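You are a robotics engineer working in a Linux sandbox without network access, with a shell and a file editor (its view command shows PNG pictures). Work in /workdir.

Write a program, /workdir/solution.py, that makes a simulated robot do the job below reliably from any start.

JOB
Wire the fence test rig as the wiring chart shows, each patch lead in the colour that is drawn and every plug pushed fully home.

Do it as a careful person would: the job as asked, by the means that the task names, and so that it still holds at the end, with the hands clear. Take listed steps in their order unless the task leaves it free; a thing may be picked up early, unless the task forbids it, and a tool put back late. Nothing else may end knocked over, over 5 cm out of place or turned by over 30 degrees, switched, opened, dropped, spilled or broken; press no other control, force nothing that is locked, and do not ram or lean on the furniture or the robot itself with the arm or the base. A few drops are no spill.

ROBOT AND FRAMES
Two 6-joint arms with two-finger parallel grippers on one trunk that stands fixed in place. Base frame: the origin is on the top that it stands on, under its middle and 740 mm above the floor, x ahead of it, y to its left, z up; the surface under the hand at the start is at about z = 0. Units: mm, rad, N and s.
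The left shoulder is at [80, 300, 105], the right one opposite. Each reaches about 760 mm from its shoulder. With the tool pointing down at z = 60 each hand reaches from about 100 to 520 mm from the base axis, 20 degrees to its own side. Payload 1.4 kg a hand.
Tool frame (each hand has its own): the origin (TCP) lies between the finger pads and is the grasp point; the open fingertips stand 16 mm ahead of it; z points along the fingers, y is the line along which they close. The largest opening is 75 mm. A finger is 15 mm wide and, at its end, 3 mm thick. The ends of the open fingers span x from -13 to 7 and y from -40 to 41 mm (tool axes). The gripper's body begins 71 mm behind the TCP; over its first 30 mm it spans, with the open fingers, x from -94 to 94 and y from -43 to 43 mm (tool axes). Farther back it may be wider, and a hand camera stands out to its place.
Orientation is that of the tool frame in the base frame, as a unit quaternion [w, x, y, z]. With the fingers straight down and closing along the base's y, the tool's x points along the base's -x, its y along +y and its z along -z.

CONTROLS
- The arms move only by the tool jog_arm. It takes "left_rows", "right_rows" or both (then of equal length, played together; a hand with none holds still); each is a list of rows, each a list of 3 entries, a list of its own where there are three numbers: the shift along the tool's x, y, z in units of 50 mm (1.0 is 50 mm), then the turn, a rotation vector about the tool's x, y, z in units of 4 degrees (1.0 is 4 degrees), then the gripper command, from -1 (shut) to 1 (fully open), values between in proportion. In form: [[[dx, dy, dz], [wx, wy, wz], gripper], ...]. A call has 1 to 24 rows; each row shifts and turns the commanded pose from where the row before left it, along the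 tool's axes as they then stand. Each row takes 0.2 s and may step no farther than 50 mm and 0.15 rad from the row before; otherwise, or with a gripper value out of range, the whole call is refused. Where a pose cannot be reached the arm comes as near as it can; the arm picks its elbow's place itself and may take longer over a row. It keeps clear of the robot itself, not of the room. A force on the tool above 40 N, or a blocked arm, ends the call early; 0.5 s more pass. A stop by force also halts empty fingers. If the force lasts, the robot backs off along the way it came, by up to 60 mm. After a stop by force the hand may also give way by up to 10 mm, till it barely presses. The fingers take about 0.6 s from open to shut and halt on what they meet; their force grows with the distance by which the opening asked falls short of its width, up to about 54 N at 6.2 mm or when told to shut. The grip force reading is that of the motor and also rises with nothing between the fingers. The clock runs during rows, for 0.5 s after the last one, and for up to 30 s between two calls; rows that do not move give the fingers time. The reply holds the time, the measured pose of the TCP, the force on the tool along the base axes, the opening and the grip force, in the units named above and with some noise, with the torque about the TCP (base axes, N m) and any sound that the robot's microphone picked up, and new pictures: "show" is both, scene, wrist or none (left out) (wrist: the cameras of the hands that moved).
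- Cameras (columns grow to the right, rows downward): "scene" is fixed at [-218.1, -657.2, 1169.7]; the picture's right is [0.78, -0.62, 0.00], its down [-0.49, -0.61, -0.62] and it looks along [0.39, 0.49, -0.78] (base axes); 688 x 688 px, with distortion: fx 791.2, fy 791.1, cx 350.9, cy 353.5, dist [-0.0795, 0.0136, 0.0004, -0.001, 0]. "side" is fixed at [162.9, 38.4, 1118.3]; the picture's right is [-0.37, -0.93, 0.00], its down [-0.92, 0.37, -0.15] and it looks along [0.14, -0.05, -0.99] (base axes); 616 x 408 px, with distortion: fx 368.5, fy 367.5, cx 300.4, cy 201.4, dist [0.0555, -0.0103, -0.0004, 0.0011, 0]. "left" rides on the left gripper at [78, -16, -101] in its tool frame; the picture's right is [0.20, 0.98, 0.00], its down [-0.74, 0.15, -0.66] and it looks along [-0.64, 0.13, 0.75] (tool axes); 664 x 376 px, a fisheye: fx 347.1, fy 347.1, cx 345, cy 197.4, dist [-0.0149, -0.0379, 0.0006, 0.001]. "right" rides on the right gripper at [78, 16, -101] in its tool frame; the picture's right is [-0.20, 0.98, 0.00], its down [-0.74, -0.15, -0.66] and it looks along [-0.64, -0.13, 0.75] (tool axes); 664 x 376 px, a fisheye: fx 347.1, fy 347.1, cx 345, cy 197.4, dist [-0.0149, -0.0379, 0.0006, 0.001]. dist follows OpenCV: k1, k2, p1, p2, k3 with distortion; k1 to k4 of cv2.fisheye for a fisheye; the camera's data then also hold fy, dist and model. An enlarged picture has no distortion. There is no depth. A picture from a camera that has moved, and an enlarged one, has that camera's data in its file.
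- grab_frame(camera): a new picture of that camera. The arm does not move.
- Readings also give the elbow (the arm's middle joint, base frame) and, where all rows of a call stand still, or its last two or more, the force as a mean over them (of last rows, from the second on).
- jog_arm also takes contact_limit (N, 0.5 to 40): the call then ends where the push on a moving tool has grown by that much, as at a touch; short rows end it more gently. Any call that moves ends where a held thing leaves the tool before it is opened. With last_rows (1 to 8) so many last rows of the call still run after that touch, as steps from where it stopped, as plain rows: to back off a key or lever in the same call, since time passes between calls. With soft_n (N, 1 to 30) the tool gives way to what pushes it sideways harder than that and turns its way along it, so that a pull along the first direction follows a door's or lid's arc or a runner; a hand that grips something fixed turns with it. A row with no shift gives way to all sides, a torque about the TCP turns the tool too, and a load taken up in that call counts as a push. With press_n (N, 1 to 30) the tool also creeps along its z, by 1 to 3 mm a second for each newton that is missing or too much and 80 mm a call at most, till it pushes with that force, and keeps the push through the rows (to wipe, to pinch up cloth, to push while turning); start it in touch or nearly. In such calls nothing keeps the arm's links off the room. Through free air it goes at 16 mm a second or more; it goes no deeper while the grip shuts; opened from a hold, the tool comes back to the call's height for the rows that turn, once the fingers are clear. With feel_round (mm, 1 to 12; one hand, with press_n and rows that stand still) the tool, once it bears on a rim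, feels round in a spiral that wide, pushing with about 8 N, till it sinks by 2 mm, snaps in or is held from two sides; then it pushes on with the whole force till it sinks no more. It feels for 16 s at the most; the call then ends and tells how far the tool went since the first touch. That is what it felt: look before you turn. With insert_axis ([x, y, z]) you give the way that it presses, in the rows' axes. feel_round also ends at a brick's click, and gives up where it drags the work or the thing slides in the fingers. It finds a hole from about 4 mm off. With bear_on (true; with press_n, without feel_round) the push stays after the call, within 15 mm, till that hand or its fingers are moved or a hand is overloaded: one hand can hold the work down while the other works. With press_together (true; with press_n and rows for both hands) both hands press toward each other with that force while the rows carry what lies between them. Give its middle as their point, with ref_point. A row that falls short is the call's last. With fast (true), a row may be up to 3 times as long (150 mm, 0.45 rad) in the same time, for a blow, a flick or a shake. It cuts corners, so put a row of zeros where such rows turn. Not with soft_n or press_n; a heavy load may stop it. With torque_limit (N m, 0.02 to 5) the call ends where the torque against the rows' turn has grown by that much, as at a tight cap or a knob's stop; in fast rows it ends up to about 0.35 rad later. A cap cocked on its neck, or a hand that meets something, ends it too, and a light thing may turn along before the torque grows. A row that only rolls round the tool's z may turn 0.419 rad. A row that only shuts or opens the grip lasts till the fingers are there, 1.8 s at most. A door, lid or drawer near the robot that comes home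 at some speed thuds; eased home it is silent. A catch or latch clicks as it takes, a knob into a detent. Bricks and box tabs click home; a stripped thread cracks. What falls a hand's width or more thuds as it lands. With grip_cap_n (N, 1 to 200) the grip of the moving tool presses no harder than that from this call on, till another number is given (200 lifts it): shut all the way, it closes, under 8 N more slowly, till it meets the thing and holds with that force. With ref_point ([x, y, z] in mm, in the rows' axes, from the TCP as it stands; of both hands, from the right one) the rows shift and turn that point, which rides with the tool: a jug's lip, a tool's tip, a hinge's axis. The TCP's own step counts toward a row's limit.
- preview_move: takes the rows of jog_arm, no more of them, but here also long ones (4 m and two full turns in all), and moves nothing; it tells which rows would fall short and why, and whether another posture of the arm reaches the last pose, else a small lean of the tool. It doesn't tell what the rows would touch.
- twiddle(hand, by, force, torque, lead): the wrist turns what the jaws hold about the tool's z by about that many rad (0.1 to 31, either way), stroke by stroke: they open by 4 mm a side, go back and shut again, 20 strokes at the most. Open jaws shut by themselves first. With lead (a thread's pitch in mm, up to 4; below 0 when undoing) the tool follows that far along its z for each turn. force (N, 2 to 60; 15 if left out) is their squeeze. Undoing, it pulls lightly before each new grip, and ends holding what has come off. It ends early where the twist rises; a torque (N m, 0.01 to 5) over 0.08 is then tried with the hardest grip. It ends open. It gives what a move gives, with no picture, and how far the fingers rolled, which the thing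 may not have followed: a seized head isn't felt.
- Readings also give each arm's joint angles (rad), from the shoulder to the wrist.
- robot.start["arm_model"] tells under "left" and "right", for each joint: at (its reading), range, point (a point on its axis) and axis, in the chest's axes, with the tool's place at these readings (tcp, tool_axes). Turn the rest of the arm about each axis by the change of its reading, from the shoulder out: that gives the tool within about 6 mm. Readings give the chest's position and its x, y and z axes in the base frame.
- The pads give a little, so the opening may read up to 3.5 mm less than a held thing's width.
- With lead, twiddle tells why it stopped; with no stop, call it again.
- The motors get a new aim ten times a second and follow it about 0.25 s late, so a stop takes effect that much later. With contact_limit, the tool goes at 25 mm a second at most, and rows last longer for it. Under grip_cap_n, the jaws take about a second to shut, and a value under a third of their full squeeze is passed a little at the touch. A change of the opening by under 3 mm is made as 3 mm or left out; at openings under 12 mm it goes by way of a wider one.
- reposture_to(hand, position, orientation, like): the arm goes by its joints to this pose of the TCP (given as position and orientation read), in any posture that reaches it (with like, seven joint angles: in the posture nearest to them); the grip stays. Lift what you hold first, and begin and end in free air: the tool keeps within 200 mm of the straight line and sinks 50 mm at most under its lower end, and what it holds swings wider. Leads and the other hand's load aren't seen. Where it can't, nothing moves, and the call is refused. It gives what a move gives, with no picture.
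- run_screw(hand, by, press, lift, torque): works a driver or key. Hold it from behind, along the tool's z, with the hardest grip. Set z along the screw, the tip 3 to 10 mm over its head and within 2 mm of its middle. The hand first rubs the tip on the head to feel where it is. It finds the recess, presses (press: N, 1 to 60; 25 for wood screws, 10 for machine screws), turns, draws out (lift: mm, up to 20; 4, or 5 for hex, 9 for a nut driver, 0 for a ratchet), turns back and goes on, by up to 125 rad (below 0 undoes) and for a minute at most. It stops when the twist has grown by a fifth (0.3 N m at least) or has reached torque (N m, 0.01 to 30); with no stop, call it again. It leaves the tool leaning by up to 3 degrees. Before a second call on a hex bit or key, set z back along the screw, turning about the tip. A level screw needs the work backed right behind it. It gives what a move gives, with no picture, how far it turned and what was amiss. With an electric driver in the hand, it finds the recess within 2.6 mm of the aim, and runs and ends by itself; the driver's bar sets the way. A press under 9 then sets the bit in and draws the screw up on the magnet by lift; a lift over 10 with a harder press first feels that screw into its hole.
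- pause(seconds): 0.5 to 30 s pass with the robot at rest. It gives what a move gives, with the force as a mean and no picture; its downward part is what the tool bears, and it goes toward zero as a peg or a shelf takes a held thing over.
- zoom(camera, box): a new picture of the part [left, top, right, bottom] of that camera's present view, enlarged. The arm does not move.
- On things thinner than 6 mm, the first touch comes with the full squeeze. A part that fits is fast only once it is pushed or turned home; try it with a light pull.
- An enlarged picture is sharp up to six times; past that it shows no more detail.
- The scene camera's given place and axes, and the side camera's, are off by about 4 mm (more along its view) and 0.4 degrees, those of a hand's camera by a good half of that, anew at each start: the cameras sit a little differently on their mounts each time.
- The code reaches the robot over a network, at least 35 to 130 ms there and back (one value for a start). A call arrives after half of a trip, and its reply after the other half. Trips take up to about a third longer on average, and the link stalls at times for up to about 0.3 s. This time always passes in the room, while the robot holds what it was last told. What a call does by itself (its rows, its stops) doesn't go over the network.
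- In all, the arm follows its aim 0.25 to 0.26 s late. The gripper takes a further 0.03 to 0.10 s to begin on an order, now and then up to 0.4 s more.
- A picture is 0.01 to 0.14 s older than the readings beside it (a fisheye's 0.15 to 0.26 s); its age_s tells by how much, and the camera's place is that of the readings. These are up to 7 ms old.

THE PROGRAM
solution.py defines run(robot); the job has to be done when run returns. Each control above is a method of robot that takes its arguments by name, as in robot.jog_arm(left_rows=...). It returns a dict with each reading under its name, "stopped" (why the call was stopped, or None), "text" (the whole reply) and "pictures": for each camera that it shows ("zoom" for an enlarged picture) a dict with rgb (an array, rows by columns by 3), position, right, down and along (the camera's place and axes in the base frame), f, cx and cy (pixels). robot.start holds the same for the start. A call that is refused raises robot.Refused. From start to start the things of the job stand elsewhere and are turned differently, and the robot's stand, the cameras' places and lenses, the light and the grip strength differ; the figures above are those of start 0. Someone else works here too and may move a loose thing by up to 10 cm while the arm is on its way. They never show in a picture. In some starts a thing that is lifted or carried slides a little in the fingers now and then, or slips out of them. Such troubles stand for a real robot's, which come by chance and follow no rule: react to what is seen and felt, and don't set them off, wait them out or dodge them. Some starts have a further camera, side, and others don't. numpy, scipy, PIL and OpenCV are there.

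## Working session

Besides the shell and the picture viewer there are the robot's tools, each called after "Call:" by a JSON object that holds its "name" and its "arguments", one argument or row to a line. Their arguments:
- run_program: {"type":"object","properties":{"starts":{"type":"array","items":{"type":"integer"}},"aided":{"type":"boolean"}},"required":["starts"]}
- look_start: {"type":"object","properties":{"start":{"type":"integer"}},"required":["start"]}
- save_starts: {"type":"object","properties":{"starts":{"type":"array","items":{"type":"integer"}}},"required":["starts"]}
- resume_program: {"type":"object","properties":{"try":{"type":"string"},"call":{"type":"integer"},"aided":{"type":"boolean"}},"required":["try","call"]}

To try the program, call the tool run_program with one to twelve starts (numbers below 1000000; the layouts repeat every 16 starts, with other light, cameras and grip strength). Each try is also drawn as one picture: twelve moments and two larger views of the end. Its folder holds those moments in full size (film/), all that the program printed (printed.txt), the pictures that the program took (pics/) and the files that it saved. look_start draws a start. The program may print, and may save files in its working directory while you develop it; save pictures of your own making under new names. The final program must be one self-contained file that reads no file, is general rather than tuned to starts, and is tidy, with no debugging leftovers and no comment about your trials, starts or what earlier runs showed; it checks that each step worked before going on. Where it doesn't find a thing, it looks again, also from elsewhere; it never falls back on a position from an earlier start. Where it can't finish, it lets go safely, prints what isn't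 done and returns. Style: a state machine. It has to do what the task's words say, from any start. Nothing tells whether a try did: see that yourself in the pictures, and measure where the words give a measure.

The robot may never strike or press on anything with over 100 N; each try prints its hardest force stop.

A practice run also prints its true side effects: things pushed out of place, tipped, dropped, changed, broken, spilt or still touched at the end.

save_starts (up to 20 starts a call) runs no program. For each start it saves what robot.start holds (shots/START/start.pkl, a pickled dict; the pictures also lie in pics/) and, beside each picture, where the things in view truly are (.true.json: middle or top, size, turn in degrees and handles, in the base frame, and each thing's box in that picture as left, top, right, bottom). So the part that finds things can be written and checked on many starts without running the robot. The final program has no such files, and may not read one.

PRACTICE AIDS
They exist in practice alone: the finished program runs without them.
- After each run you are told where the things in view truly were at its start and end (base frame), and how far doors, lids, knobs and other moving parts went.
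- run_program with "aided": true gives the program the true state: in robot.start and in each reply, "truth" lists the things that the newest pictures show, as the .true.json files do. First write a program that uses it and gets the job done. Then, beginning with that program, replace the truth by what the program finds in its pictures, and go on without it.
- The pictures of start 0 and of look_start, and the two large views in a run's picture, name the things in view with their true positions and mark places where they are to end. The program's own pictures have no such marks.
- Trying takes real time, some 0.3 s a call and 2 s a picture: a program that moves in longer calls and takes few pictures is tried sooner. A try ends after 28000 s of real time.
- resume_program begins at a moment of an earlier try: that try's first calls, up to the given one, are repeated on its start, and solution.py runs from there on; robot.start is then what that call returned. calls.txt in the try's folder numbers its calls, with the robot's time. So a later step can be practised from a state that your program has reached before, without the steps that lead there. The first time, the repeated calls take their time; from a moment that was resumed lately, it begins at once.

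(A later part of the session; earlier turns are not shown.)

```bash
cd /workdir; cat src/m3_bench.py src/m4_fit.py
```

```text
# ---------------------------------------------------------------- the bench and the leads on it

COLOURS = ('red', 'black', 'green', 'yellow')
PLUG_RADIUS, BODY_HALF, PIN_END, RELIEF_END = 7.5, 13.5, 28.5, 21.5  # from the middle of the plug's body
REST_HEIGHT = 6.9  # of a plug's axis when it lies on the bench
CABLE_LENGTH = 353.


@dataclasses.dataclass(eq=False)
class Plug:
    """A plug's pose: the middle of its body, and axes whose first one points along the pin."""
    colour: str
    position: np.ndarray
    axes: np.ndarray
    score: float = 0.

    @property
    def heading(self):
        return math.atan2(self.axes[1, 0], self.axes[0, 0])

    def at(self, along):
        return self.position + along * self.axes[:, 0]

    def around(self, along, across):
        """A level grid of points about the plug."""
        return self.position + box_corners(along, across, (0.,)) @ turn(UP * self.heading).T

    def into(self, origin, axes):
        return Plug(self.colour, (self.position - origin) @ axes, axes.T @ self.axes, self.score)

    def out_of(self, origin, axes):
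        return Plug(self.colour, origin + axes @ self.position, axes @ self.axes, self.score)


def arm_capsules(calibration, hand, q):
    """An arm as capsules (end, end, radius): pedestal, upper arm, forearm, wrist, gripper, fingers, camera."""
    tcp, tool, _, points = calibration.links(hand, q)
    return [(points[0] * [1, 1, 0], points[1], 55.), (points[1], points[2], 50.), (points[2], points[3], 48.),
            (points[3], points[5], 55.), (points[5], tcp + tool @ [-35, 0, -70], 75.),
            (tcp + tool @ [-35, 0, -70], tcp, 45.), (tcp + tool @ [-20, 0, -115], tcp + tool @ [90, 0, -110], 35.)]


POLE = [(0 * UP, 25 * UP, 55.), (0 * UP, 1200 * UP, 22.)]  # capsules: the foot and the shaft of the robot's mast


def segment_gap(a0, a1, b0, b1):
    """Least distance between segments (broadcasts over leading axes)."""
    u, v, w = a1 - a0, b1 - b0, a0 - b0
    uu, uv, vv, uw, vw = [(p * q).sum(-1) for p, q in ((u, u), (u, v), (v, v), (u, w), (v, w))]
    s = np.clip((uv * vw - vv * uw) / np.maximum(uu * vv - uv * uv, 1e-6), 0, 1)
    t = np.clip((uv * s + vw) / np.maximum(vv, 1e-6), 0, 1)
    s = np.clip((uv * t - uw) / np.maximum(uu, 1e-6), 0, 1)
    return np.linalg.norm(w + s[..., None] * u - t[..., None] * v, axis=-1)


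def likeness(rgb):
    """How much each pixel looks like each colour of lead, from 0 to 1; rgb is 1 for the bare bench."""
    tints = colour_maps(rgb * 140.)
    maps = {colour: np.clip((tint - 0.2) / 0.6, 0, 1) for colour, tint in tints.items()}
    maps['red'] = maps['red'] * (1 - np.clip(tints['yellow'] - 0.4, 0, 1))
    maps['black'] = np.clip((0.74 - rgb.max(-1)) / 0.26, 0, 1) * (1 - np.maximum.reduce(list(maps.values())))
    return maps


class Bench:
    """The bench from above at 1 mm a cell, pieced together from views; the robot is at the bottom."""
    FAR, LEFT, SHAPE, HEIGHT = 730., 688., (672, 1408), 5.
    COARSE = 16

    def __init__(self, calibration, filled):
        self.calibration, self.filled = calibration, filled
        self.rgb = np.ones(self.SHAPE + (3,), np.float32)
        self.quality = np.zeros(self.SHAPE, np.float32)
        self.maps, self.sighted = likeness(self.rgb), []
        depth, along = calibration.rig.to_rig(self.grid(self.COARSE))[..., 0], calibration.rig.along(self.grid(self.COARSE))
        self.interest = np.where((depth > -250) & (depth < 0) & (along > -160) & (along < 830), 1., 0.4 * (depth < 70))

    @classmethod
    def cell(cls, points):
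        return np.stack([cls.LEFT - points[..., 1], cls.FAR - points[..., 0]], -1)

    @classmethod
    def grid(cls, step=1):
        rows, columns = np.mgrid[:cls.SHAPE[0] // step, :cls.SHAPE[1] // step] * step + (step - 1) / 2
        return np.stack([cls.FAR - rows, cls.LEFT - columns, np.full(rows.shape, cls.HEIGHT)], -1)

    def in_zone(self, points):
        """Whether points lie on the bench, before the boxes or beside them."""
        depth, along = self.calibration.rig.to_rig(points)[..., 0], self.calibration.rig.along(points)
        return (along > -BENCH[1, 1]) & (along < -BENCH[0, 1]) & (depth < np.where((along < -30) | (along > 715), BENCH[1, 0], -2))

    def out_of_sight(self, view, points):
        """Whether a box, a seated plug or an arm stands between a view and these points."""
        rig = self.calibration.rig
        blocked = sample(view.hidden_by_hand(0.012).astype(np.float32), view.pixels(points), 1.) > 0
        origin = rig.to_rig(view.origin)
        rays = rig.to_rig(points) - origin + 1e-9
        for low, high in obstacles(self.filled):
            near, far = (low - 2 - origin) / rays, (high + 2 - origin) / rays
            blocked |= np.minimum(near, far).max(-1) < np.minimum(np.maximum(near, far).min(-1), 1.)
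        for hand in HANDS:
            capsules = arm_capsules(self.calibration, hand, view.postures[hand])
            foot = capsules[0][0]
            blocked |= (np.abs(points - foot)[..., :2] < [48, 112]).all(-1)
            for a, b, radius in capsules[:3] + POLE[:1] if hand == view.hand else capsules:
                blocked |= segment_gap(view.origin, points, a, b) < radius
        return blocked

    def worth(self, view, step):
        """How well a view shows each cell of a coarser grid: 0 where hidden, more for near and steep."""
        points = self.grid(step)
        rays = points - view.origin
        distance = np.linalg.norm(rays, axis=-1)
        steepness = -rays[..., 2] / distance
        shown = (steepness > 0.45) & view.shows(points, 4) & self.in_zone(points)
        shown[shown] = ~self.out_of_sight(view, points[shown])
        return np.where(shown, steepness ** 2 * 300. / distance, 0.).astype(np.float32)

    def add(self, view):
        """Takes in a view: its plugs, and its pixels where they are the best so far."""
        quality = cv2.resize(self.worth(view, 4), self.SHAPE[::-1], interpolation=cv2.INTER_NEAREST)
        valid = cv2.erode((quality > 0).astype(np.uint8), np.ones((3, 3), np.uint8))
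        if valid.sum() < 5000:
            return
        rgb = sample(view.rgb, view.pixels(self.grid()))
        rgb /= np.median(rgb[valid > 0], 0)
        grey = cv2.resize(rgb.min(-1) * valid, None, fx=0.25, fy=0.25, interpolation=cv2.INTER_AREA)
        light = cv2.morphologyEx(grey, cv2.MORPH_CLOSE, np.ones((11, 11), np.uint8))
        light = blur(light, 1.5) / np.maximum(blur((light > 0).astype(np.float32), 1.5), 0.01)
        rgb /= np.maximum(cv2.resize(light, self.SHAPE[::-1]), 0.45)[..., None]
        rgb[valid == 0] = 1.
        inside = np.minimum(cv2.distanceTransform(valid, cv2.DIST_L2, 3), 25.) / 25.
        quality = blur(quality, 3.) * inside
        for colour, image in likeness(rgb).items():
            for plug in self.detect(colour, image):
                whole = (sample(valid, self.cell(plug.around(np.arange(-27, 14, 4), (-4, 0, 4)))) > 0).mean() > 0.85
                if whole and unit(view.origin - plug.position)[2] > 0.58:
                    self.sighted.append((float(sample(quality, self.cell(plug.position))), plug))
        better = quality > self.quality
        self.rgb[better], self.quality[better] = rgb[better], quality[better]
        self.maps = likeness(self.rgb)

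    def forget(self, shape=None, margin=0.):
        """Drops what is known of the bench round a shape, or of all of it."""
        def stale(points):
            return np.full(points.shape[:-1], True) if shape is None else beyond(points, shape) < margin

        cells = cv2.resize(stale(self.grid(4)).astype(np.uint8), self.SHAPE[::-1], interpolation=cv2.INTER_NEAREST) > 0
        self.rgb[cells], self.quality[cells] = 1., 0.
        self.sighted = [(quality, plug) for quality, plug in self.sighted if not stale(plug.position)]
        self.maps = likeness(self.rgb)

    def expect(self, shape):
        """Marks a shape as worth a close look."""
        self.interest[beyond(self.grid(self.COARSE), shape) < 45] = 1.

    def value(self, colour, points):
        return sample(self.maps[colour], self.cell(points))

    def clutter(self, points):
        """1 where a lead lies, 0 on the bare bench, in between where unseen."""
        unseen = sample(self.quality, self.cell(points)) == 0
        return np.maximum.reduce([self.value(colour, points) for colour in COLOURS] + [0.4 * unseen])

    @classmethod
    def detect(cls, colour, image):
        """The plugs in a map of one colour."""
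        parts = [(box_corners(np.arange(-11, 12, 2), (-5, -2.5, 0, 2.5, 5)), 1.),  # body
                 (box_corners(np.arange(-28, -15, 2), (-1.5, 0, 1.5)), 0.35),  # strain relief and cable
                 (box_corners(np.arange(-10, 11, 4), (-12, 12)), -0.3),  # beside the body
                 (box_corners((-21, -19, 19, 21), (-7, 7)), -0.3),  # off its corners
                 (box_corners((19, 21, 23, 26, 29, 32, 35), (-3, 0, 3)), -0.25)]  # round the bare pin
        thick = cv2.distanceTransform((blur(image, 1.) > 0.5).astype(np.uint8), cv2.DIST_L2, 5)
        rows, columns = np.nonzero((thick[::2, ::2] > 4.2) & (cv2.dilate(thick, np.ones((31, 31)))[::2, ::2] < 17))
        if not len(rows):
            return []
        places = np.stack([cls.FAR - 2. * rows, cls.LEFT - 2. * columns], 1)
        headings = np.radians(np.arange(0, 360, 7.5))
        spin = np.array([turn(UP * heading)[:2, :2].T for heading in headings])

        def rate(at):
            return sum(weight * sample(image, cls.cell(at[:, None, None] + part @ spin)).mean(-1)
                       for part, weight in parts)

        scores = np.vstack([rate(places[k:k + 200]) for k in range(0, len(places), 200)])
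        found = []
        while scores.max() > 0.8 and len(found) < 16:
            index, way = np.unravel_index(scores.argmax(), scores.shape)
            near = (np.linalg.norm(places - places[index], axis=1) < 5)[:, None] & (
                np.abs(wrap(headings - headings[way])) < 0.3)
            weights = np.exp((scores - scores.max()) / 0.02) * near
            heading = np.angle((weights.sum(0) * np.exp(1j * headings)).sum())
            middle = weights.sum(1) @ places / weights.sum()
            found.append(Plug(colour, np.r_[middle, REST_HEIGHT], turn(UP * heading), float(scores.max())))
            local = (places - middle) @ spin[way].T
            scores[(np.abs(local[:, 0]) < 24) & (np.abs(local[:, 1]) < 11)] = 0
        return found

    def plugs(self, colour):
        """The loose plugs of one colour, each as its best view showed it."""
        found = []
        for quality, plug in sorted(self.sighted, key=lambda entry: -entry[1].score - 0.3 * entry[0]):
            outdone = quality < 0.65 * sample(self.quality, self.cell(plug.position)) and plug.score < 1.2
            if plug.colour == colour and not outdone and not any(
                    (np.abs((plug.position - other.position) @ other.axes)[:2] < [25, 13]).all() for other in found):
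                found.append(plug)
        return found

    def trace(self, colour, start, heading, goals, step=5., beam=400):
        """Follows a cable from a point. Gives (cost, path) or None for each goal: (point, heading, looseness)."""
        others = np.maximum.reduce([self.maps[c] for c in COLOURS if c != colour])
        width = cv2.distanceTransform((self.maps[colour] > 0.5).astype(np.uint8), cv2.DIST_L2, 3)
        price = 1 - np.clip(blur(self.maps[colour], 1.) * 1.25, 0, 1) + 0.04 * np.clip(width - 4, 0, 5)
        price = np.minimum(price, 1 - 0.65 * cv2.dilate(others, np.ones((3, 3))))
        price = np.where(self.quality > 0, price, 0.3).astype(np.float32) * 2.5
        bends = np.radians([-24, -16, -10, -5, 0, 5, 10, 16, 24])
        paths, angle, bend = np.array(start, float)[None, None, :2], np.array([heading]), np.zeros(1)
        cost, results = np.zeros(1), [None] * len(goals)
        for count in range(1, int(1.2 * CABLE_LENGTH / step)):
            parent, choice = np.divmod(np.arange(len(cost) * len(bends)), len(bends))
            angle, smooth = angle[parent] + bends[choice], bend[parent]
            move = step * np.stack([np.cos(angle), np.sin(angle)], 1)
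            ends = paths[parent, -1] + move
            cost = (cost[parent] + 2. * bends[choice] ** 2 + 4. * (bends[choice] - smooth) ** 2
                    + (sample(price, self.cell(ends), 1.) + sample(price, self.cell(ends - move / 2), 1.)) / 2)
            order = np.argsort(cost)
            state = np.round(np.c_[ends / 3., angle / 0.2]).astype(np.int64)[order] @ [1 << 24, 1 << 12, 1]
            keep = order[np.sort(np.unique(state, return_index=True)[1])[:beam]]
            paths = np.concatenate([paths[parent[keep]], ends[keep, None]], 1)
            angle, cost, bend = angle[keep], cost[keep], (0.6 * smooth + 0.4 * bends[choice])[keep]
            for index, (point, arrival, looseness) in enumerate(goals):
                gap = np.linalg.norm(paths[:, -1] - point[:2], axis=1) / looseness
                misses = (gap / 4) ** 2 + (wrap(angle - arrival) / 0.4) ** 2 / looseness
                total = cost + misses + ((count * step - CABLE_LENGTH) / 22) ** 2 / looseness
                best = total.argmin()
                if gap[best] < 14 and (results[index] is None or total[best] < results[index][0]):
                    results[index] = (float(total[best]), paths[best])
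        return results


# ---------------------------------------------------------------- a plug seen from close by

def plug_edges(eye):
    """Points on the edges that show from an eye point (plug frame): places, directions and weights."""
    def ring(along, radius, count):
        angles = (np.arange(count) + 0.5) * 2 * math.pi / count
        return np.stack([np.full(count, along), radius * np.cos(angles), radius * np.sin(angles)], 1)

    corners = ring(0., PLUG_RADIUS, 8)
    lit = unit(corners + np.roll(corners, 1, 0)) @ eye > REST_HEIGHT  # facet k lies before corner k
    lines = []
    for end in (-BODY_HALF, BODY_HALF):
        rim, end_lit = ring(end, PLUG_RADIUS - 0.1, 8), eye[0] / end > 1
        lines += [(rim[k - 1], rim[k], 4, 1.) for k in range(8) if lit[k] or end_lit]
    lines += [(corners[k] - [BODY_HALF, 0, 0], corners[k] + [BODY_HALF, 0, 0], 6, 1. if lit[k] != lit[k - 7] else 0.6)
              for k in range(8) if lit[k] or lit[k - 7]]
    if eye[0] < -BODY_HALF:
        foot = ring(-BODY_HALF, 4.1, 12)
        lines += [(foot[k - 1], foot[k], 1, 0.8) for k in range(12) if foot[k] @ eye > -1.5 * np.linalg.norm(eye[1:])]
    places = [a + (b - a) * (k + 0.5) / count for a, b, count, _ in lines for k in range(count)]
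    directions = [unit(b - a) for a, b, count, _ in lines for _ in range(count)]
    return np.array(places), np.array(directions), np.array([w for _, _, count, w in lines for _ in range(count)])


def picture_edges(view, scale):
    """Edge pixels and their unit normals; scale is the picture's pixels per mm."""
    smooth = np.log(blur(view.rgb, max(1., 0.12 * scale)) + 25.)
    dx, dy = cv2.Sobel(smooth, cv2.CV_32F, 1, 0), cv2.Sobel(smooth, cv2.CV_32F, 0, 1)
    strength = np.hypot(dx, dy)
    channel = strength.argmax(-1)[..., None]
    dx, dy = np.take_along_axis(dx, channel, -1)[..., 0], np.take_along_axis(dy, channel, -1)[..., 0]
    gain = 100. / max(np.median(strength.max(-1)), 0.004)
    dx16, dy16 = [np.clip(d * gain, -2e4, 2e4).astype(np.int16) for d in (dx, dy)]
    rows, columns = np.nonzero(cv2.Canny(dx16, dy16, 170, 330, L2gradient=True))
    return np.stack([columns, rows], 1).astype(float), unit(np.stack([dx[rows, columns], dy[rows, columns]], 1))


def fit_plug(view, guess, spread, tries=120):
    """Fits the plug's shape to an enlarged picture.

    `spread` is the doubt about the guess, in its own axes: three shifts, then three turns.
    The result's score is the share of its edges that the picture bears out.
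    """
    scale = view.focal[0] / np.linalg.norm(guess.position - view.origin)
    places, directions, weights = plug_edges((view.origin - guess.position) @ guess.axes)
    pixels = view.pixels(guess.position + places @ guess.axes.T)
    shown = sample(view.hidden_by_hand(0.).astype(np.float32), pixels, 1.) < 0.5
    edges, normals = picture_edges(view, scale)
    if shown.sum() < 25 or len(edges) < 50:
        return Plug(guess.colour, guess.position, guess.axes, 0.)
    places, directions, weights = places[shown], directions[shown], weights[shown] / weights[shown].sum()

    def keys(at, normal):
        x, y = normal[..., 0], normal[..., 1]
        return np.concatenate([at / scale, 1.6 * np.stack([x * x - y * y, 2 * x * y], -1)], -1)

    tree, spread = cKDTree(keys(edges, normals)), np.asarray(spread, float)
    to_camera, offset = view.axes.T @ guess.axes, (guess.position - view.origin) @ view.axes
    poses = np.random.default_rng(0).normal(size=(tries, 6)) * spread * np.linspace(0., 1.3, tries)[:, None]
    for reach in (2.5, 2., 1.5, 1.2, 0.9, 0.7, 0.5, 0.4, 0.3, 0.25, 0.25, 0.25):
        turns = Rotation.from_rotvec(poses[:, 3:]).as_matrix().transpose(0, 2, 1)
        arms = places @ turns
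        local = (arms + poses[:, None, :3]) @ to_camera.T + offset
        flat = local[..., :2] / local[..., 2:]
        along = directions @ turns @ to_camera.T
        normal = unit(along[..., :2] - flat * along[..., 2:])[..., ::-1] * [1., -1.]
        at = flat * view.focal + view.centre
        distance, nearest = tree.query(keys(at, normal), distance_upper_bound=2 * reach + 0.8)
        residual = ((at - edges[np.minimum(nearest, len(edges) - 1)]) * normal).sum(-1) / scale
        support = np.where(np.isfinite(distance), np.exp(-0.5 * (residual / reach) ** 2), 0.) * weights
        slope = np.concatenate([normal, -(normal * flat).sum(-1, keepdims=True)], -1) @ to_camera
        slope = slope * view.focal[0] / scale / local[..., 2:]
        jac = np.concatenate([slope, np.cross(arms, slope)], -1)
        weighted = (jac * support[..., None]).transpose(0, 2, 1) * 30. / reach ** 2
        merit = support.sum(1) - 0.008 * ((poses / spread) ** 2).sum(1)
        poses = poses - np.linalg.solve(weighted @ jac + np.diag(spread ** -2.),
                                        weighted @ residual[..., None] + (poses / spread ** 2)[..., None])[..., 0]
    best = merit.argmax()
    return Plug(guess.colour, guess.position + guess.axes @ poses[best, :3], guess.axes @ turn(poses[best, 3:]),
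                float(support[best].sum()))


def shows_colour(view, plug):
    """Whether the picture has the plug's colour where its body is."""
    rgb = sample(view.rgb, view.pixels(plug.position + box_corners(np.arange(-10, 11, 2), (-3, 0, 3), (0, 3))))
    tints = {colour: np.median(tint) for colour, tint in colour_maps(rgb).items()}
    if max(tints.values()) > 0.3:
        return max(tints, key=tints.get) == plug.colour
    return plug.colour == 'black' and np.median(rgb) < 0.8 * np.percentile(view.rgb.min(-1), 85)


def socket_shift(view, rig, names, plug):
    """How far these sockets' rims show from where they are expected, behind a held plug."""
    corners = view.pixels(plug.position + box_corners((-BODY_HALF, BODY_HALF), (-7, 7), (-7, 7)) @ plug.axes.T)
    hidden = view.hidden_by_hand(0.).astype(np.uint8)
    cv2.fillConvexPoly(hidden, cv2.convexHull(np.nan_to_num(corners).astype(np.int32)), 1)
    shift = np.zeros(2)
    for reach, tolerance in ((3.5, 0.5), (1., 0.25)):
        spokes, offsets = map(np.concatenate, zip(*[rim_points(view, rig, name, shift, reach, hidden) for name in names]))
        if len(offsets) < 14:
            return 0 * UP
        change, inliers = fit_rim(spokes, offsets, tolerance, False)
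        shift = shift + change[:2]
    firm = np.linalg.eigvalsh(spokes[inliers].T @ spokes[inliers])[0] > 1.5
    return rig.axes @ np.r_[0., shift] if firm and inliers.sum() >= 14 else 0 * UP
```

```bash
cd /workdir; cat src/m5_arms.py src/m6_leads.py
```

```text
# ---------------------------------------------------------------- moving the arms

WIDE_OPEN = 75.


class Blocked(Exception):
    """A move was stopped."""


class NoWay(Blocked):
    """There is no clear way for a move."""


class Arm:
    """One arm, steered by its joints so that sag, friction and a wanted push can be allowed for."""
    FRICTION = np.array([4., 11., 7., 10., 8., 6.]) / 1000  # how far each joint trails its aim
    STIFFNESS = np.array([80., 80., 80., 11.5, 11.5, 11.5]) * 1000  # N mm / rad
    SWING = np.array([5., 5., -6., 8., 7., 8.]) / 1000

    def __init__(self, cell, hand):
        self.cell, self.hand, self.chain = cell, hand, cell.calibration.chains[hand]
        self.side = 1 if hand == 'left' else -1
        self.aim, self.friction, self.lean = self.joints, self.FRICTION.copy(), np.zeros(6)
        self.opening, self.held, self.parked = WIDE_OPEN, None, False

    @property
    def joints(self):
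        return read_joints(self.cell.reply, self.hand, self.chain)

    @property
    def pose(self):
        return self.cell.calibration.tool_pose(self.hand, self.joints)

    @property
    def width(self):
        return self.cell.reply[self.hand + '_gripper_width']

    def joints_for(self, position, rot):
        return self.cell.calibration.joints_for(self.hand, position, rot, self.joints)[0]

    def play(self, steps):
        """Plays rows of (shift, turn). Returns whether they ran to their end."""
        grip, self.parked = 2 * self.opening / WIDE_OPEN - 1, False
        rows = [[(shift / 50).tolist(), (np.degrees(spin) / 4).tolist(), grip] for shift, spin in steps]
        for first in range(0, len(rows), 24):
            reply = self.cell.note(self.cell.robot.jog_arm(**{self.hand + '_rows': rows[first:first + 24]}))
            if reply['stopped'] or 'out of reach' in reply['text']:
                self.aim = self.joints
                return False
        return True

    def send(self, commands):
        """Aims the joints at these angles, one set a row."""
        steps = []
        for command in commands:
            (position, rot), (start, now) = self.chain.pose(command), self.chain.pose(self.aim)
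            spin = turn_vector(now.T @ rot)
            count = math.ceil(max(np.linalg.norm(position - start) / 49., np.linalg.norm(spin) / 0.147, 0.5))
            steps += [((position - start) / count @ now @ turn(spin * k / count), spin / count) for k in range(count)]
            self.aim = command
        return self.play(steps)

    def push_offset(self, q, force):
        """What to add to the joints' aim for the held plug's pin to push that hard into the rig."""
        jac = self.chain.jacobian(q, self.held.at(PIN_END))[:3]
        return jac.T @ (self.cell.calibration.rig.axes[:, 0] - 0.08 * UP) * force / self.STIFFNESS

    def glide(self, path, forces=None):
        """Runs through joint positions, one a row, leading each joint by its friction."""
        last, commands = self.joints, []
        for k, q in enumerate(path):
            self.lean, last = np.clip(self.lean + (q - last) / 0.0003, -1, 1), q
            push = 0. if forces is None else self.push_offset(q, forces[k])
            commands.append(q + self.friction * self.lean + push)
        if not self.send(commands):
            raise Blocked('the %s arm was stopped' % self.hand)

    def slide(self, position, rot, rows, rest=1):
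        """A short move to a pose of the tool."""
        start, goal = self.joints, self.joints_for(position, rot)
        self.glide([start + (goal - start) * min(1., (k + 1) / rows) for k in range(rows + rest)])

    def settle(self, position, rot):
        """Comes to a pose from both sides, which tells the sag and the friction there."""
        goal, misses = self.joints_for(position, rot), []
        for swing in (self.SWING, -self.SWING):
            self.glide([goal + swing * share for share in (0.6, 1., 0.6, 0.25, 0., 0.)])
            misses.append(self.joints - goal)
        self.aim = self.aim + (misses[0] + misses[1]) / 2
        self.friction = np.clip(self.friction + 0.7 * (misses[0] - misses[1]) / 2 * np.sign(self.SWING),
                                0.4 * self.FRICTION, 1.8 * self.FRICTION)

    def grip(self, opening):
        """Moves the fingers alone."""
        self.opening = opening
        self.play([(0 * UP, 0 * UP)] * 2)


class Cell:
    """The robot with what is known of its surroundings: clear poses, clear ways and pictures."""
    DETOURS = [(74., 0.), (74., 90.), (110., 120.), (140., 170.), (170., 220.)]  # least height, distance from the rig

    def __init__(self, robot):
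        self.robot, self.reply, self.heard, self.pops = robot, robot.start, '', 0
        self.calibration, self.filled = Calibration(robot.start), []
        self.arms = {hand: Arm(self, hand) for hand in HANDS}
        self.clouds, self.rests = {}, {}
        for hand, arm in self.arms.items():
            spot = arm.chain.points[0] * [1, 1, 0] + 215 * level(0.75 * arm.side) + 135 * UP
            self.rests[hand] = arm.chain.solve(spot, tool_axes(0.75 * arm.side, 0.1), arm.chain.home)[0]

    def note(self, reply):
        sound = str(reply.get('heard') or '')
        self.reply, self.heard, self.pops = reply, self.heard + sound, self.pops + ('pop' in sound)
        return reply

    def clearance(self, hand, q, opening, held=None):
        """The hand's least distance from the rig, the robot and (the fingers aside) the bench."""
        if round(opening) not in self.clouds:
            self.clouds[round(opening)] = hand_cloud(round(opening))
        cloud, (tcp, tool) = self.clouds[round(opening)], self.calibration.tool_pose(hand, q)
        if held is not None:
            cloud = np.vstack([cloud, held.at(PIN_END), held.at(BODY_HALF)])
        points, other = tcp + cloud @ tool.T, HANDS[1 - HANDS.index(hand)]
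        gaps, own = [points[cloud[:, 2] < -40, 2].min()], arm_capsules(self.calibration, hand, q)
        fixed = POLE + arm_capsules(self.calibration, other, self.rests[other])
        for a, b, radius in fixed + own[:2]:
            if segment_gap(tcp, tcp, a, b) < 230 + radius:
                gaps.append(segment_gap(points, points, a, b).min() - radius)
        gaps += [segment_gap(a, b, *POLE[1][:2]) - radius - POLE[1][2] for a, b, radius in own[2:4]]
        if self.calibration.rig is not None:
            local, blocks = self.calibration.rig.to_rig(points), obstacles(self.filled)
            blocks = blocks[((blocks[:, 0] < local.max(0) + 60) & (blocks[:, 1] > local.min(0) - 60)).all(1)]
            gaps += [np.linalg.norm(np.maximum(np.maximum(low - local, local - high), 0), axis=1).min()
                     for low, high in blocks]
        return min(gaps)

    def reach(self, hand, position, rot, opening, clear):
        """Joint readings for a pose that is within reach and that clear; or None."""
        chain = self.calibration.chains[hand]
        guess, offset = chain.home.copy(), position - 120 * rot[:, 2] - chain.points[0]
        guess[0] = math.atan2(offset[1], offset[0]) * chain.axes[0, 2]
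        q, margin = self.calibration.joints_for(hand, position, rot, guess)
        return q if margin > 0.06 and self.clearance(hand, q, opening) >= clear else None

    def _near(self, hand, position, like):
        """Joints that bring the tool to a position, or near it, turned as it is at `like`."""
        limits = self.calibration.chains[hand].limits
        q, margin = self.calibration.joints_for(hand, position, self.calibration.tool_pose(hand, like)[1], like)
        return np.clip(like if margin == -1. else q, limits[:, 0] + 0.04, limits[:, 1] - 0.04)

    def _leg(self, hand, start, goal, pace, bow):
        """Joint positions along a line, eased in and out; it bows from straight (0) to round the shoulder (1)."""
        (a, first), (b, second) = self.calibration.tool_pose(hand, start), self.calibration.tool_pose(hand, goal)
        turning = max(np.linalg.norm(turn_vector(first.T @ second)), np.abs(goal - start).max())
        count = math.ceil(1.4 * max(np.linalg.norm(b - a) / pace, turning / 0.14) - 0.05)
        path = []
        for k in range(1, count):
            share = k / count - 0.4 * math.sin(2 * math.pi * k / count) / (2 * math.pi)
            like, straight = start + (goal - start) * share, a + (b - a) * share
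            bulge = (self.calibration.tool_pose(hand, like)[0] - straight) * [bow, bow, 0.]
            path.append(self._near(hand, straight + bulge, like))
        return path + [goal] * (count > 0)

    def _way(self, arm, goal, height, distance, bow):
        """A path that rises to a height and keeps a distance from the rig before it crosses over."""
        rig, vias = self.calibration.rig, []
        for q in (arm.joints, goal):
            raised = np.maximum(self.calibration.tool_pose(arm.hand, q)[0], [-1e4, -1e4, height])
            back = 0 * UP if rig is None else rig.axes[:, 0] * max(0., rig.to_rig(raised)[0] + distance)
            vias.append([q, self._near(arm.hand, raised, q), self._near(arm.hand, raised - back, q)])
        stops, pace = vias[0] + vias[1][::-1], 45. if arm.held is None else 32.
        return [q for a, b in zip(stops, stops[1:]) for q in self._leg(arm.hand, a, b, pace, bow)] + [goal] * 2

    def travel(self, arm, goal, opening=None):
        """Takes an arm to joint readings by a clear way, after the other one has made room."""
        other = self.arms[HANDS[1 - HANDS.index(arm.hand)]]
        if not other.parked:
            self.park(other)
        self._go(arm, goal, arm.opening if opening is None else opening)

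    def park(self, arm):
        self._go(arm, self.rests[arm.hand], arm.opening)
        arm.parked = True

    def _go(self, arm, goal, opening):
        span = max(opening, arm.width)

        def rate(q):
            return self.calibration.tool_pose(arm.hand, q)[0], self.clearance(arm.hand, q, span, arm.held)

        ends, ways = [rate(arm.joints), rate(goal)], []
        for (height, distance), bow in itertools.product(self.DETOURS, (0., 0.8)):
            path = self._way(arm, goal, height, distance, bow)
            checks = [rate(q) for q in path + [(a + b) / 2 for a, b in zip(path, path[1:])]]
            spare = min(clear - min([14.] + [room + 0.2 * np.linalg.norm(place - end) for end, room in ends])
                        for place, clear in checks)
            ways.append((spare - 0.3 * len(ways), min(clear for _, clear in checks), path))
            if spare > -2.:
                break
        _, least, path = max(ways, key=lambda way: way[0])
        if least < min([0.] + [room for _, room in ends]) - 1.:
            raise NoWay('no clear way for the %s arm' % arm.hand)
        arm.opening = opening
        arm.glide(path)
        if np.abs(arm.joints - goal).max() > 0.014:
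            arm.aim = arm.aim + arm.joints - goal

    def imagine(self, hand, q, opening):
        """The view that a hand's camera would have at these joint readings; its pixels are not to be used."""
        return self.calibration.place(View(self.robot.start['pictures'][hand], hand, {**self.rests, hand: q}, opening))

    def look(self, arm, points=None):
        """A picture from the arm's camera, enlarged to these points if any."""
        if points is None:
            picture = self.robot.grab_frame(camera=arm.hand)['pictures'][arm.hand]
        else:
            whole = self.imagine(arm.hand, arm.joints, arm.width)
            size = np.array(whole.rgb.shape[1::-1], float)
            pixels = np.clip(np.where(np.isnan(whole.pixels(points)), size / 2, whole.pixels(points)), 0, size)
            half = np.clip(np.ptp(pixels, axis=0).max() / 2, 56., size[1] / 2)
            middle = np.clip((pixels.min(0) + pixels.max(0)) / 2, half, size - half)
            picture = self.robot.zoom(camera=arm.hand, box=np.r_[middle - half, middle + half].tolist())['pictures']['zoom']
        postures = {hand: each.joints for hand, each in self.arms.items()}
        return self.calibration.place(View(picture, arm.hand, postures, arm.width))


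# ---------------------------------------------------------------- pairing the plugs

@dataclasses.dataclass(eq=False)
class Lead:
    """Each end is a loose Plug or a socket's name; the cable turns anticlockwise from the first to the second."""
    colour: str
    ends: list
    path: np.ndarray = None

    @property
    def loose(self):
        return [k for k, end in enumerate(self.ends) if isinstance(end, Plug)]

    @property
    def outline(self):
        """Points along the cable and the loose plugs."""
        parts = [self.ends[k].around(np.arange(-RELIEF_END, PIN_END + 1, 5), (-3, 3)) for k in self.loose]
        if self.path is None:
            return np.vstack(parts + [self.ends[k].around(np.arange(-150, -25, 5), (0,)) for k in self.loose])
        return np.vstack(parts + [np.c_[self.path, np.zeros(len(self.path))]])


HALF_LOOP = np.array([  # half of a lead at rest, from its pin's tip on; measured from between the two plugs
    (28., 25.), (0., 25.), (-25., 26.), (-55., 28.), (-85., 31.), (-115., 34.), (-145., 32.), (-170., 22.), (-183., 7.)])
LOOP = np.c_[np.vstack([HALF_LOOP, HALF_LOOP[::-1] * [1, -1]]), np.full(2 * len(HALF_LOOP), REST_HEIGHT)]


def resting(colour, middle, heading):
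    """A lead that lies as its cable wants to: a U with the plugs side by side."""
    axes = turn(UP * heading)
    points = middle * [1, 1, 0] + LOOP @ axes.T
    return Lead(colour, [Plug(colour, points[k], axes) for k in (1, -2)], points[2:-2, :2])


def end_point(rig, end):
    """Where the cable leaves a loose plug, or the plug in a socket."""
    return end.at(-RELIEF_END) if isinstance(end, Plug) else rig.socket(end) - 35 * rig.axes[:, 0]


def pairings(bench, colour, plugs, known, all_seen):
    """Ways to join two ends by a cable, as (cost, Lead): by tracing it, or as they were joined before."""
    rig, options = bench.calibration.rig, []
    started = [lead for lead in known if len(lead.loose) == 1]
    anchors = [lead.ends[1 - lead.loose[0]] for lead in started]
    for index, plug in enumerate(plugs):
        others = plugs[index + 1:]
        goals = [(end_point(rig, other), other.heading, 1.) for other in others]
        goals += [(end_point(rig, name) + 12 * rig.axes[:, 0], rig.heading, 4.) for name in anchors]
        traces = bench.trace(colour, end_point(rig, plug), plug.heading + math.pi, goals) if goals else []
        for other, trace in zip(others, traces):
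            cost, path = trace or (99., None)
            steps = np.diff(path, axis=0) if trace else np.ones((2, 2))
            clockwise = wrap(np.diff(np.arctan2(steps[:, 1], steps[:, 0]))).sum() < 0
            options.append((cost, Lead(colour, [other, plug] if clockwise else [plug, other], path)))
            for lead, ends in itertools.product(known, ([plug, other], [other, plug])):
                if len(lead.loose) == 2:
                    moved = sum(((a.position - b.position) ** 2).sum() for a, b in zip(ends, lead.ends))
                    options.append((6. + moved / 15. ** 2, Lead(colour, ends, path if cost < 25 else lead.path)))
        for lead, name, trace in zip(started, anchors, traces[len(others):]):
            cost, path = trace or (99., None)
            moved = ((plug.position - lead.ends[lead.loose[0]].position) ** 2).sum()
            within = np.linalg.norm(end_point(rig, plug) - end_point(rig, name)) < CABLE_LENGTH + 10
            ends = [plug if isinstance(end, Plug) else end for end in lead.ends]
            options.append((min(cost, 6. + moved / 15. ** 2, 18. + cost / 50 if within and all_seen else 99.),
                            Lead(colour, ends, path if cost < 40 else None)))
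    return options


def find_leads(bench, colour, known):
    """The leads of one colour that still have a loose end."""
    wires = [wire for wire in CHART if wire[2] == colour]
    missing = sum(name not in bench.filled for wire in wires for name in wire[:2])
    untouched = sum(not set(wire) & set(bench.filled) for wire in wires)
    plugs = sorted(bench.plugs(colour), key=lambda plug: -plug.score)[:missing + 2] if missing else []
    options = pairings(bench, colour, plugs, [lead for lead in known if lead.colour == colour], len(plugs) == missing)
    options = [(22. - cost - 10 * sum(max(0., 1.1 - lead.ends[k].score) for k in lead.loose), lead)
               for cost, lead in options]

    def best(rest, room):
        if not rest:
            return 0., []
        gain, lead = rest[0]
        left = room - (len(lead.loose) == 2)
        more, leads = best([option for option in rest[1:] if not set(option[1].ends) & set(lead.ends)], left)
        return max((gain + more if left >= 0 else -1., [lead] + leads), best(rest[1:], room), key=lambda way: way[0])

    return best([option for option in options if option[0] > 0], untouched)[1]
```

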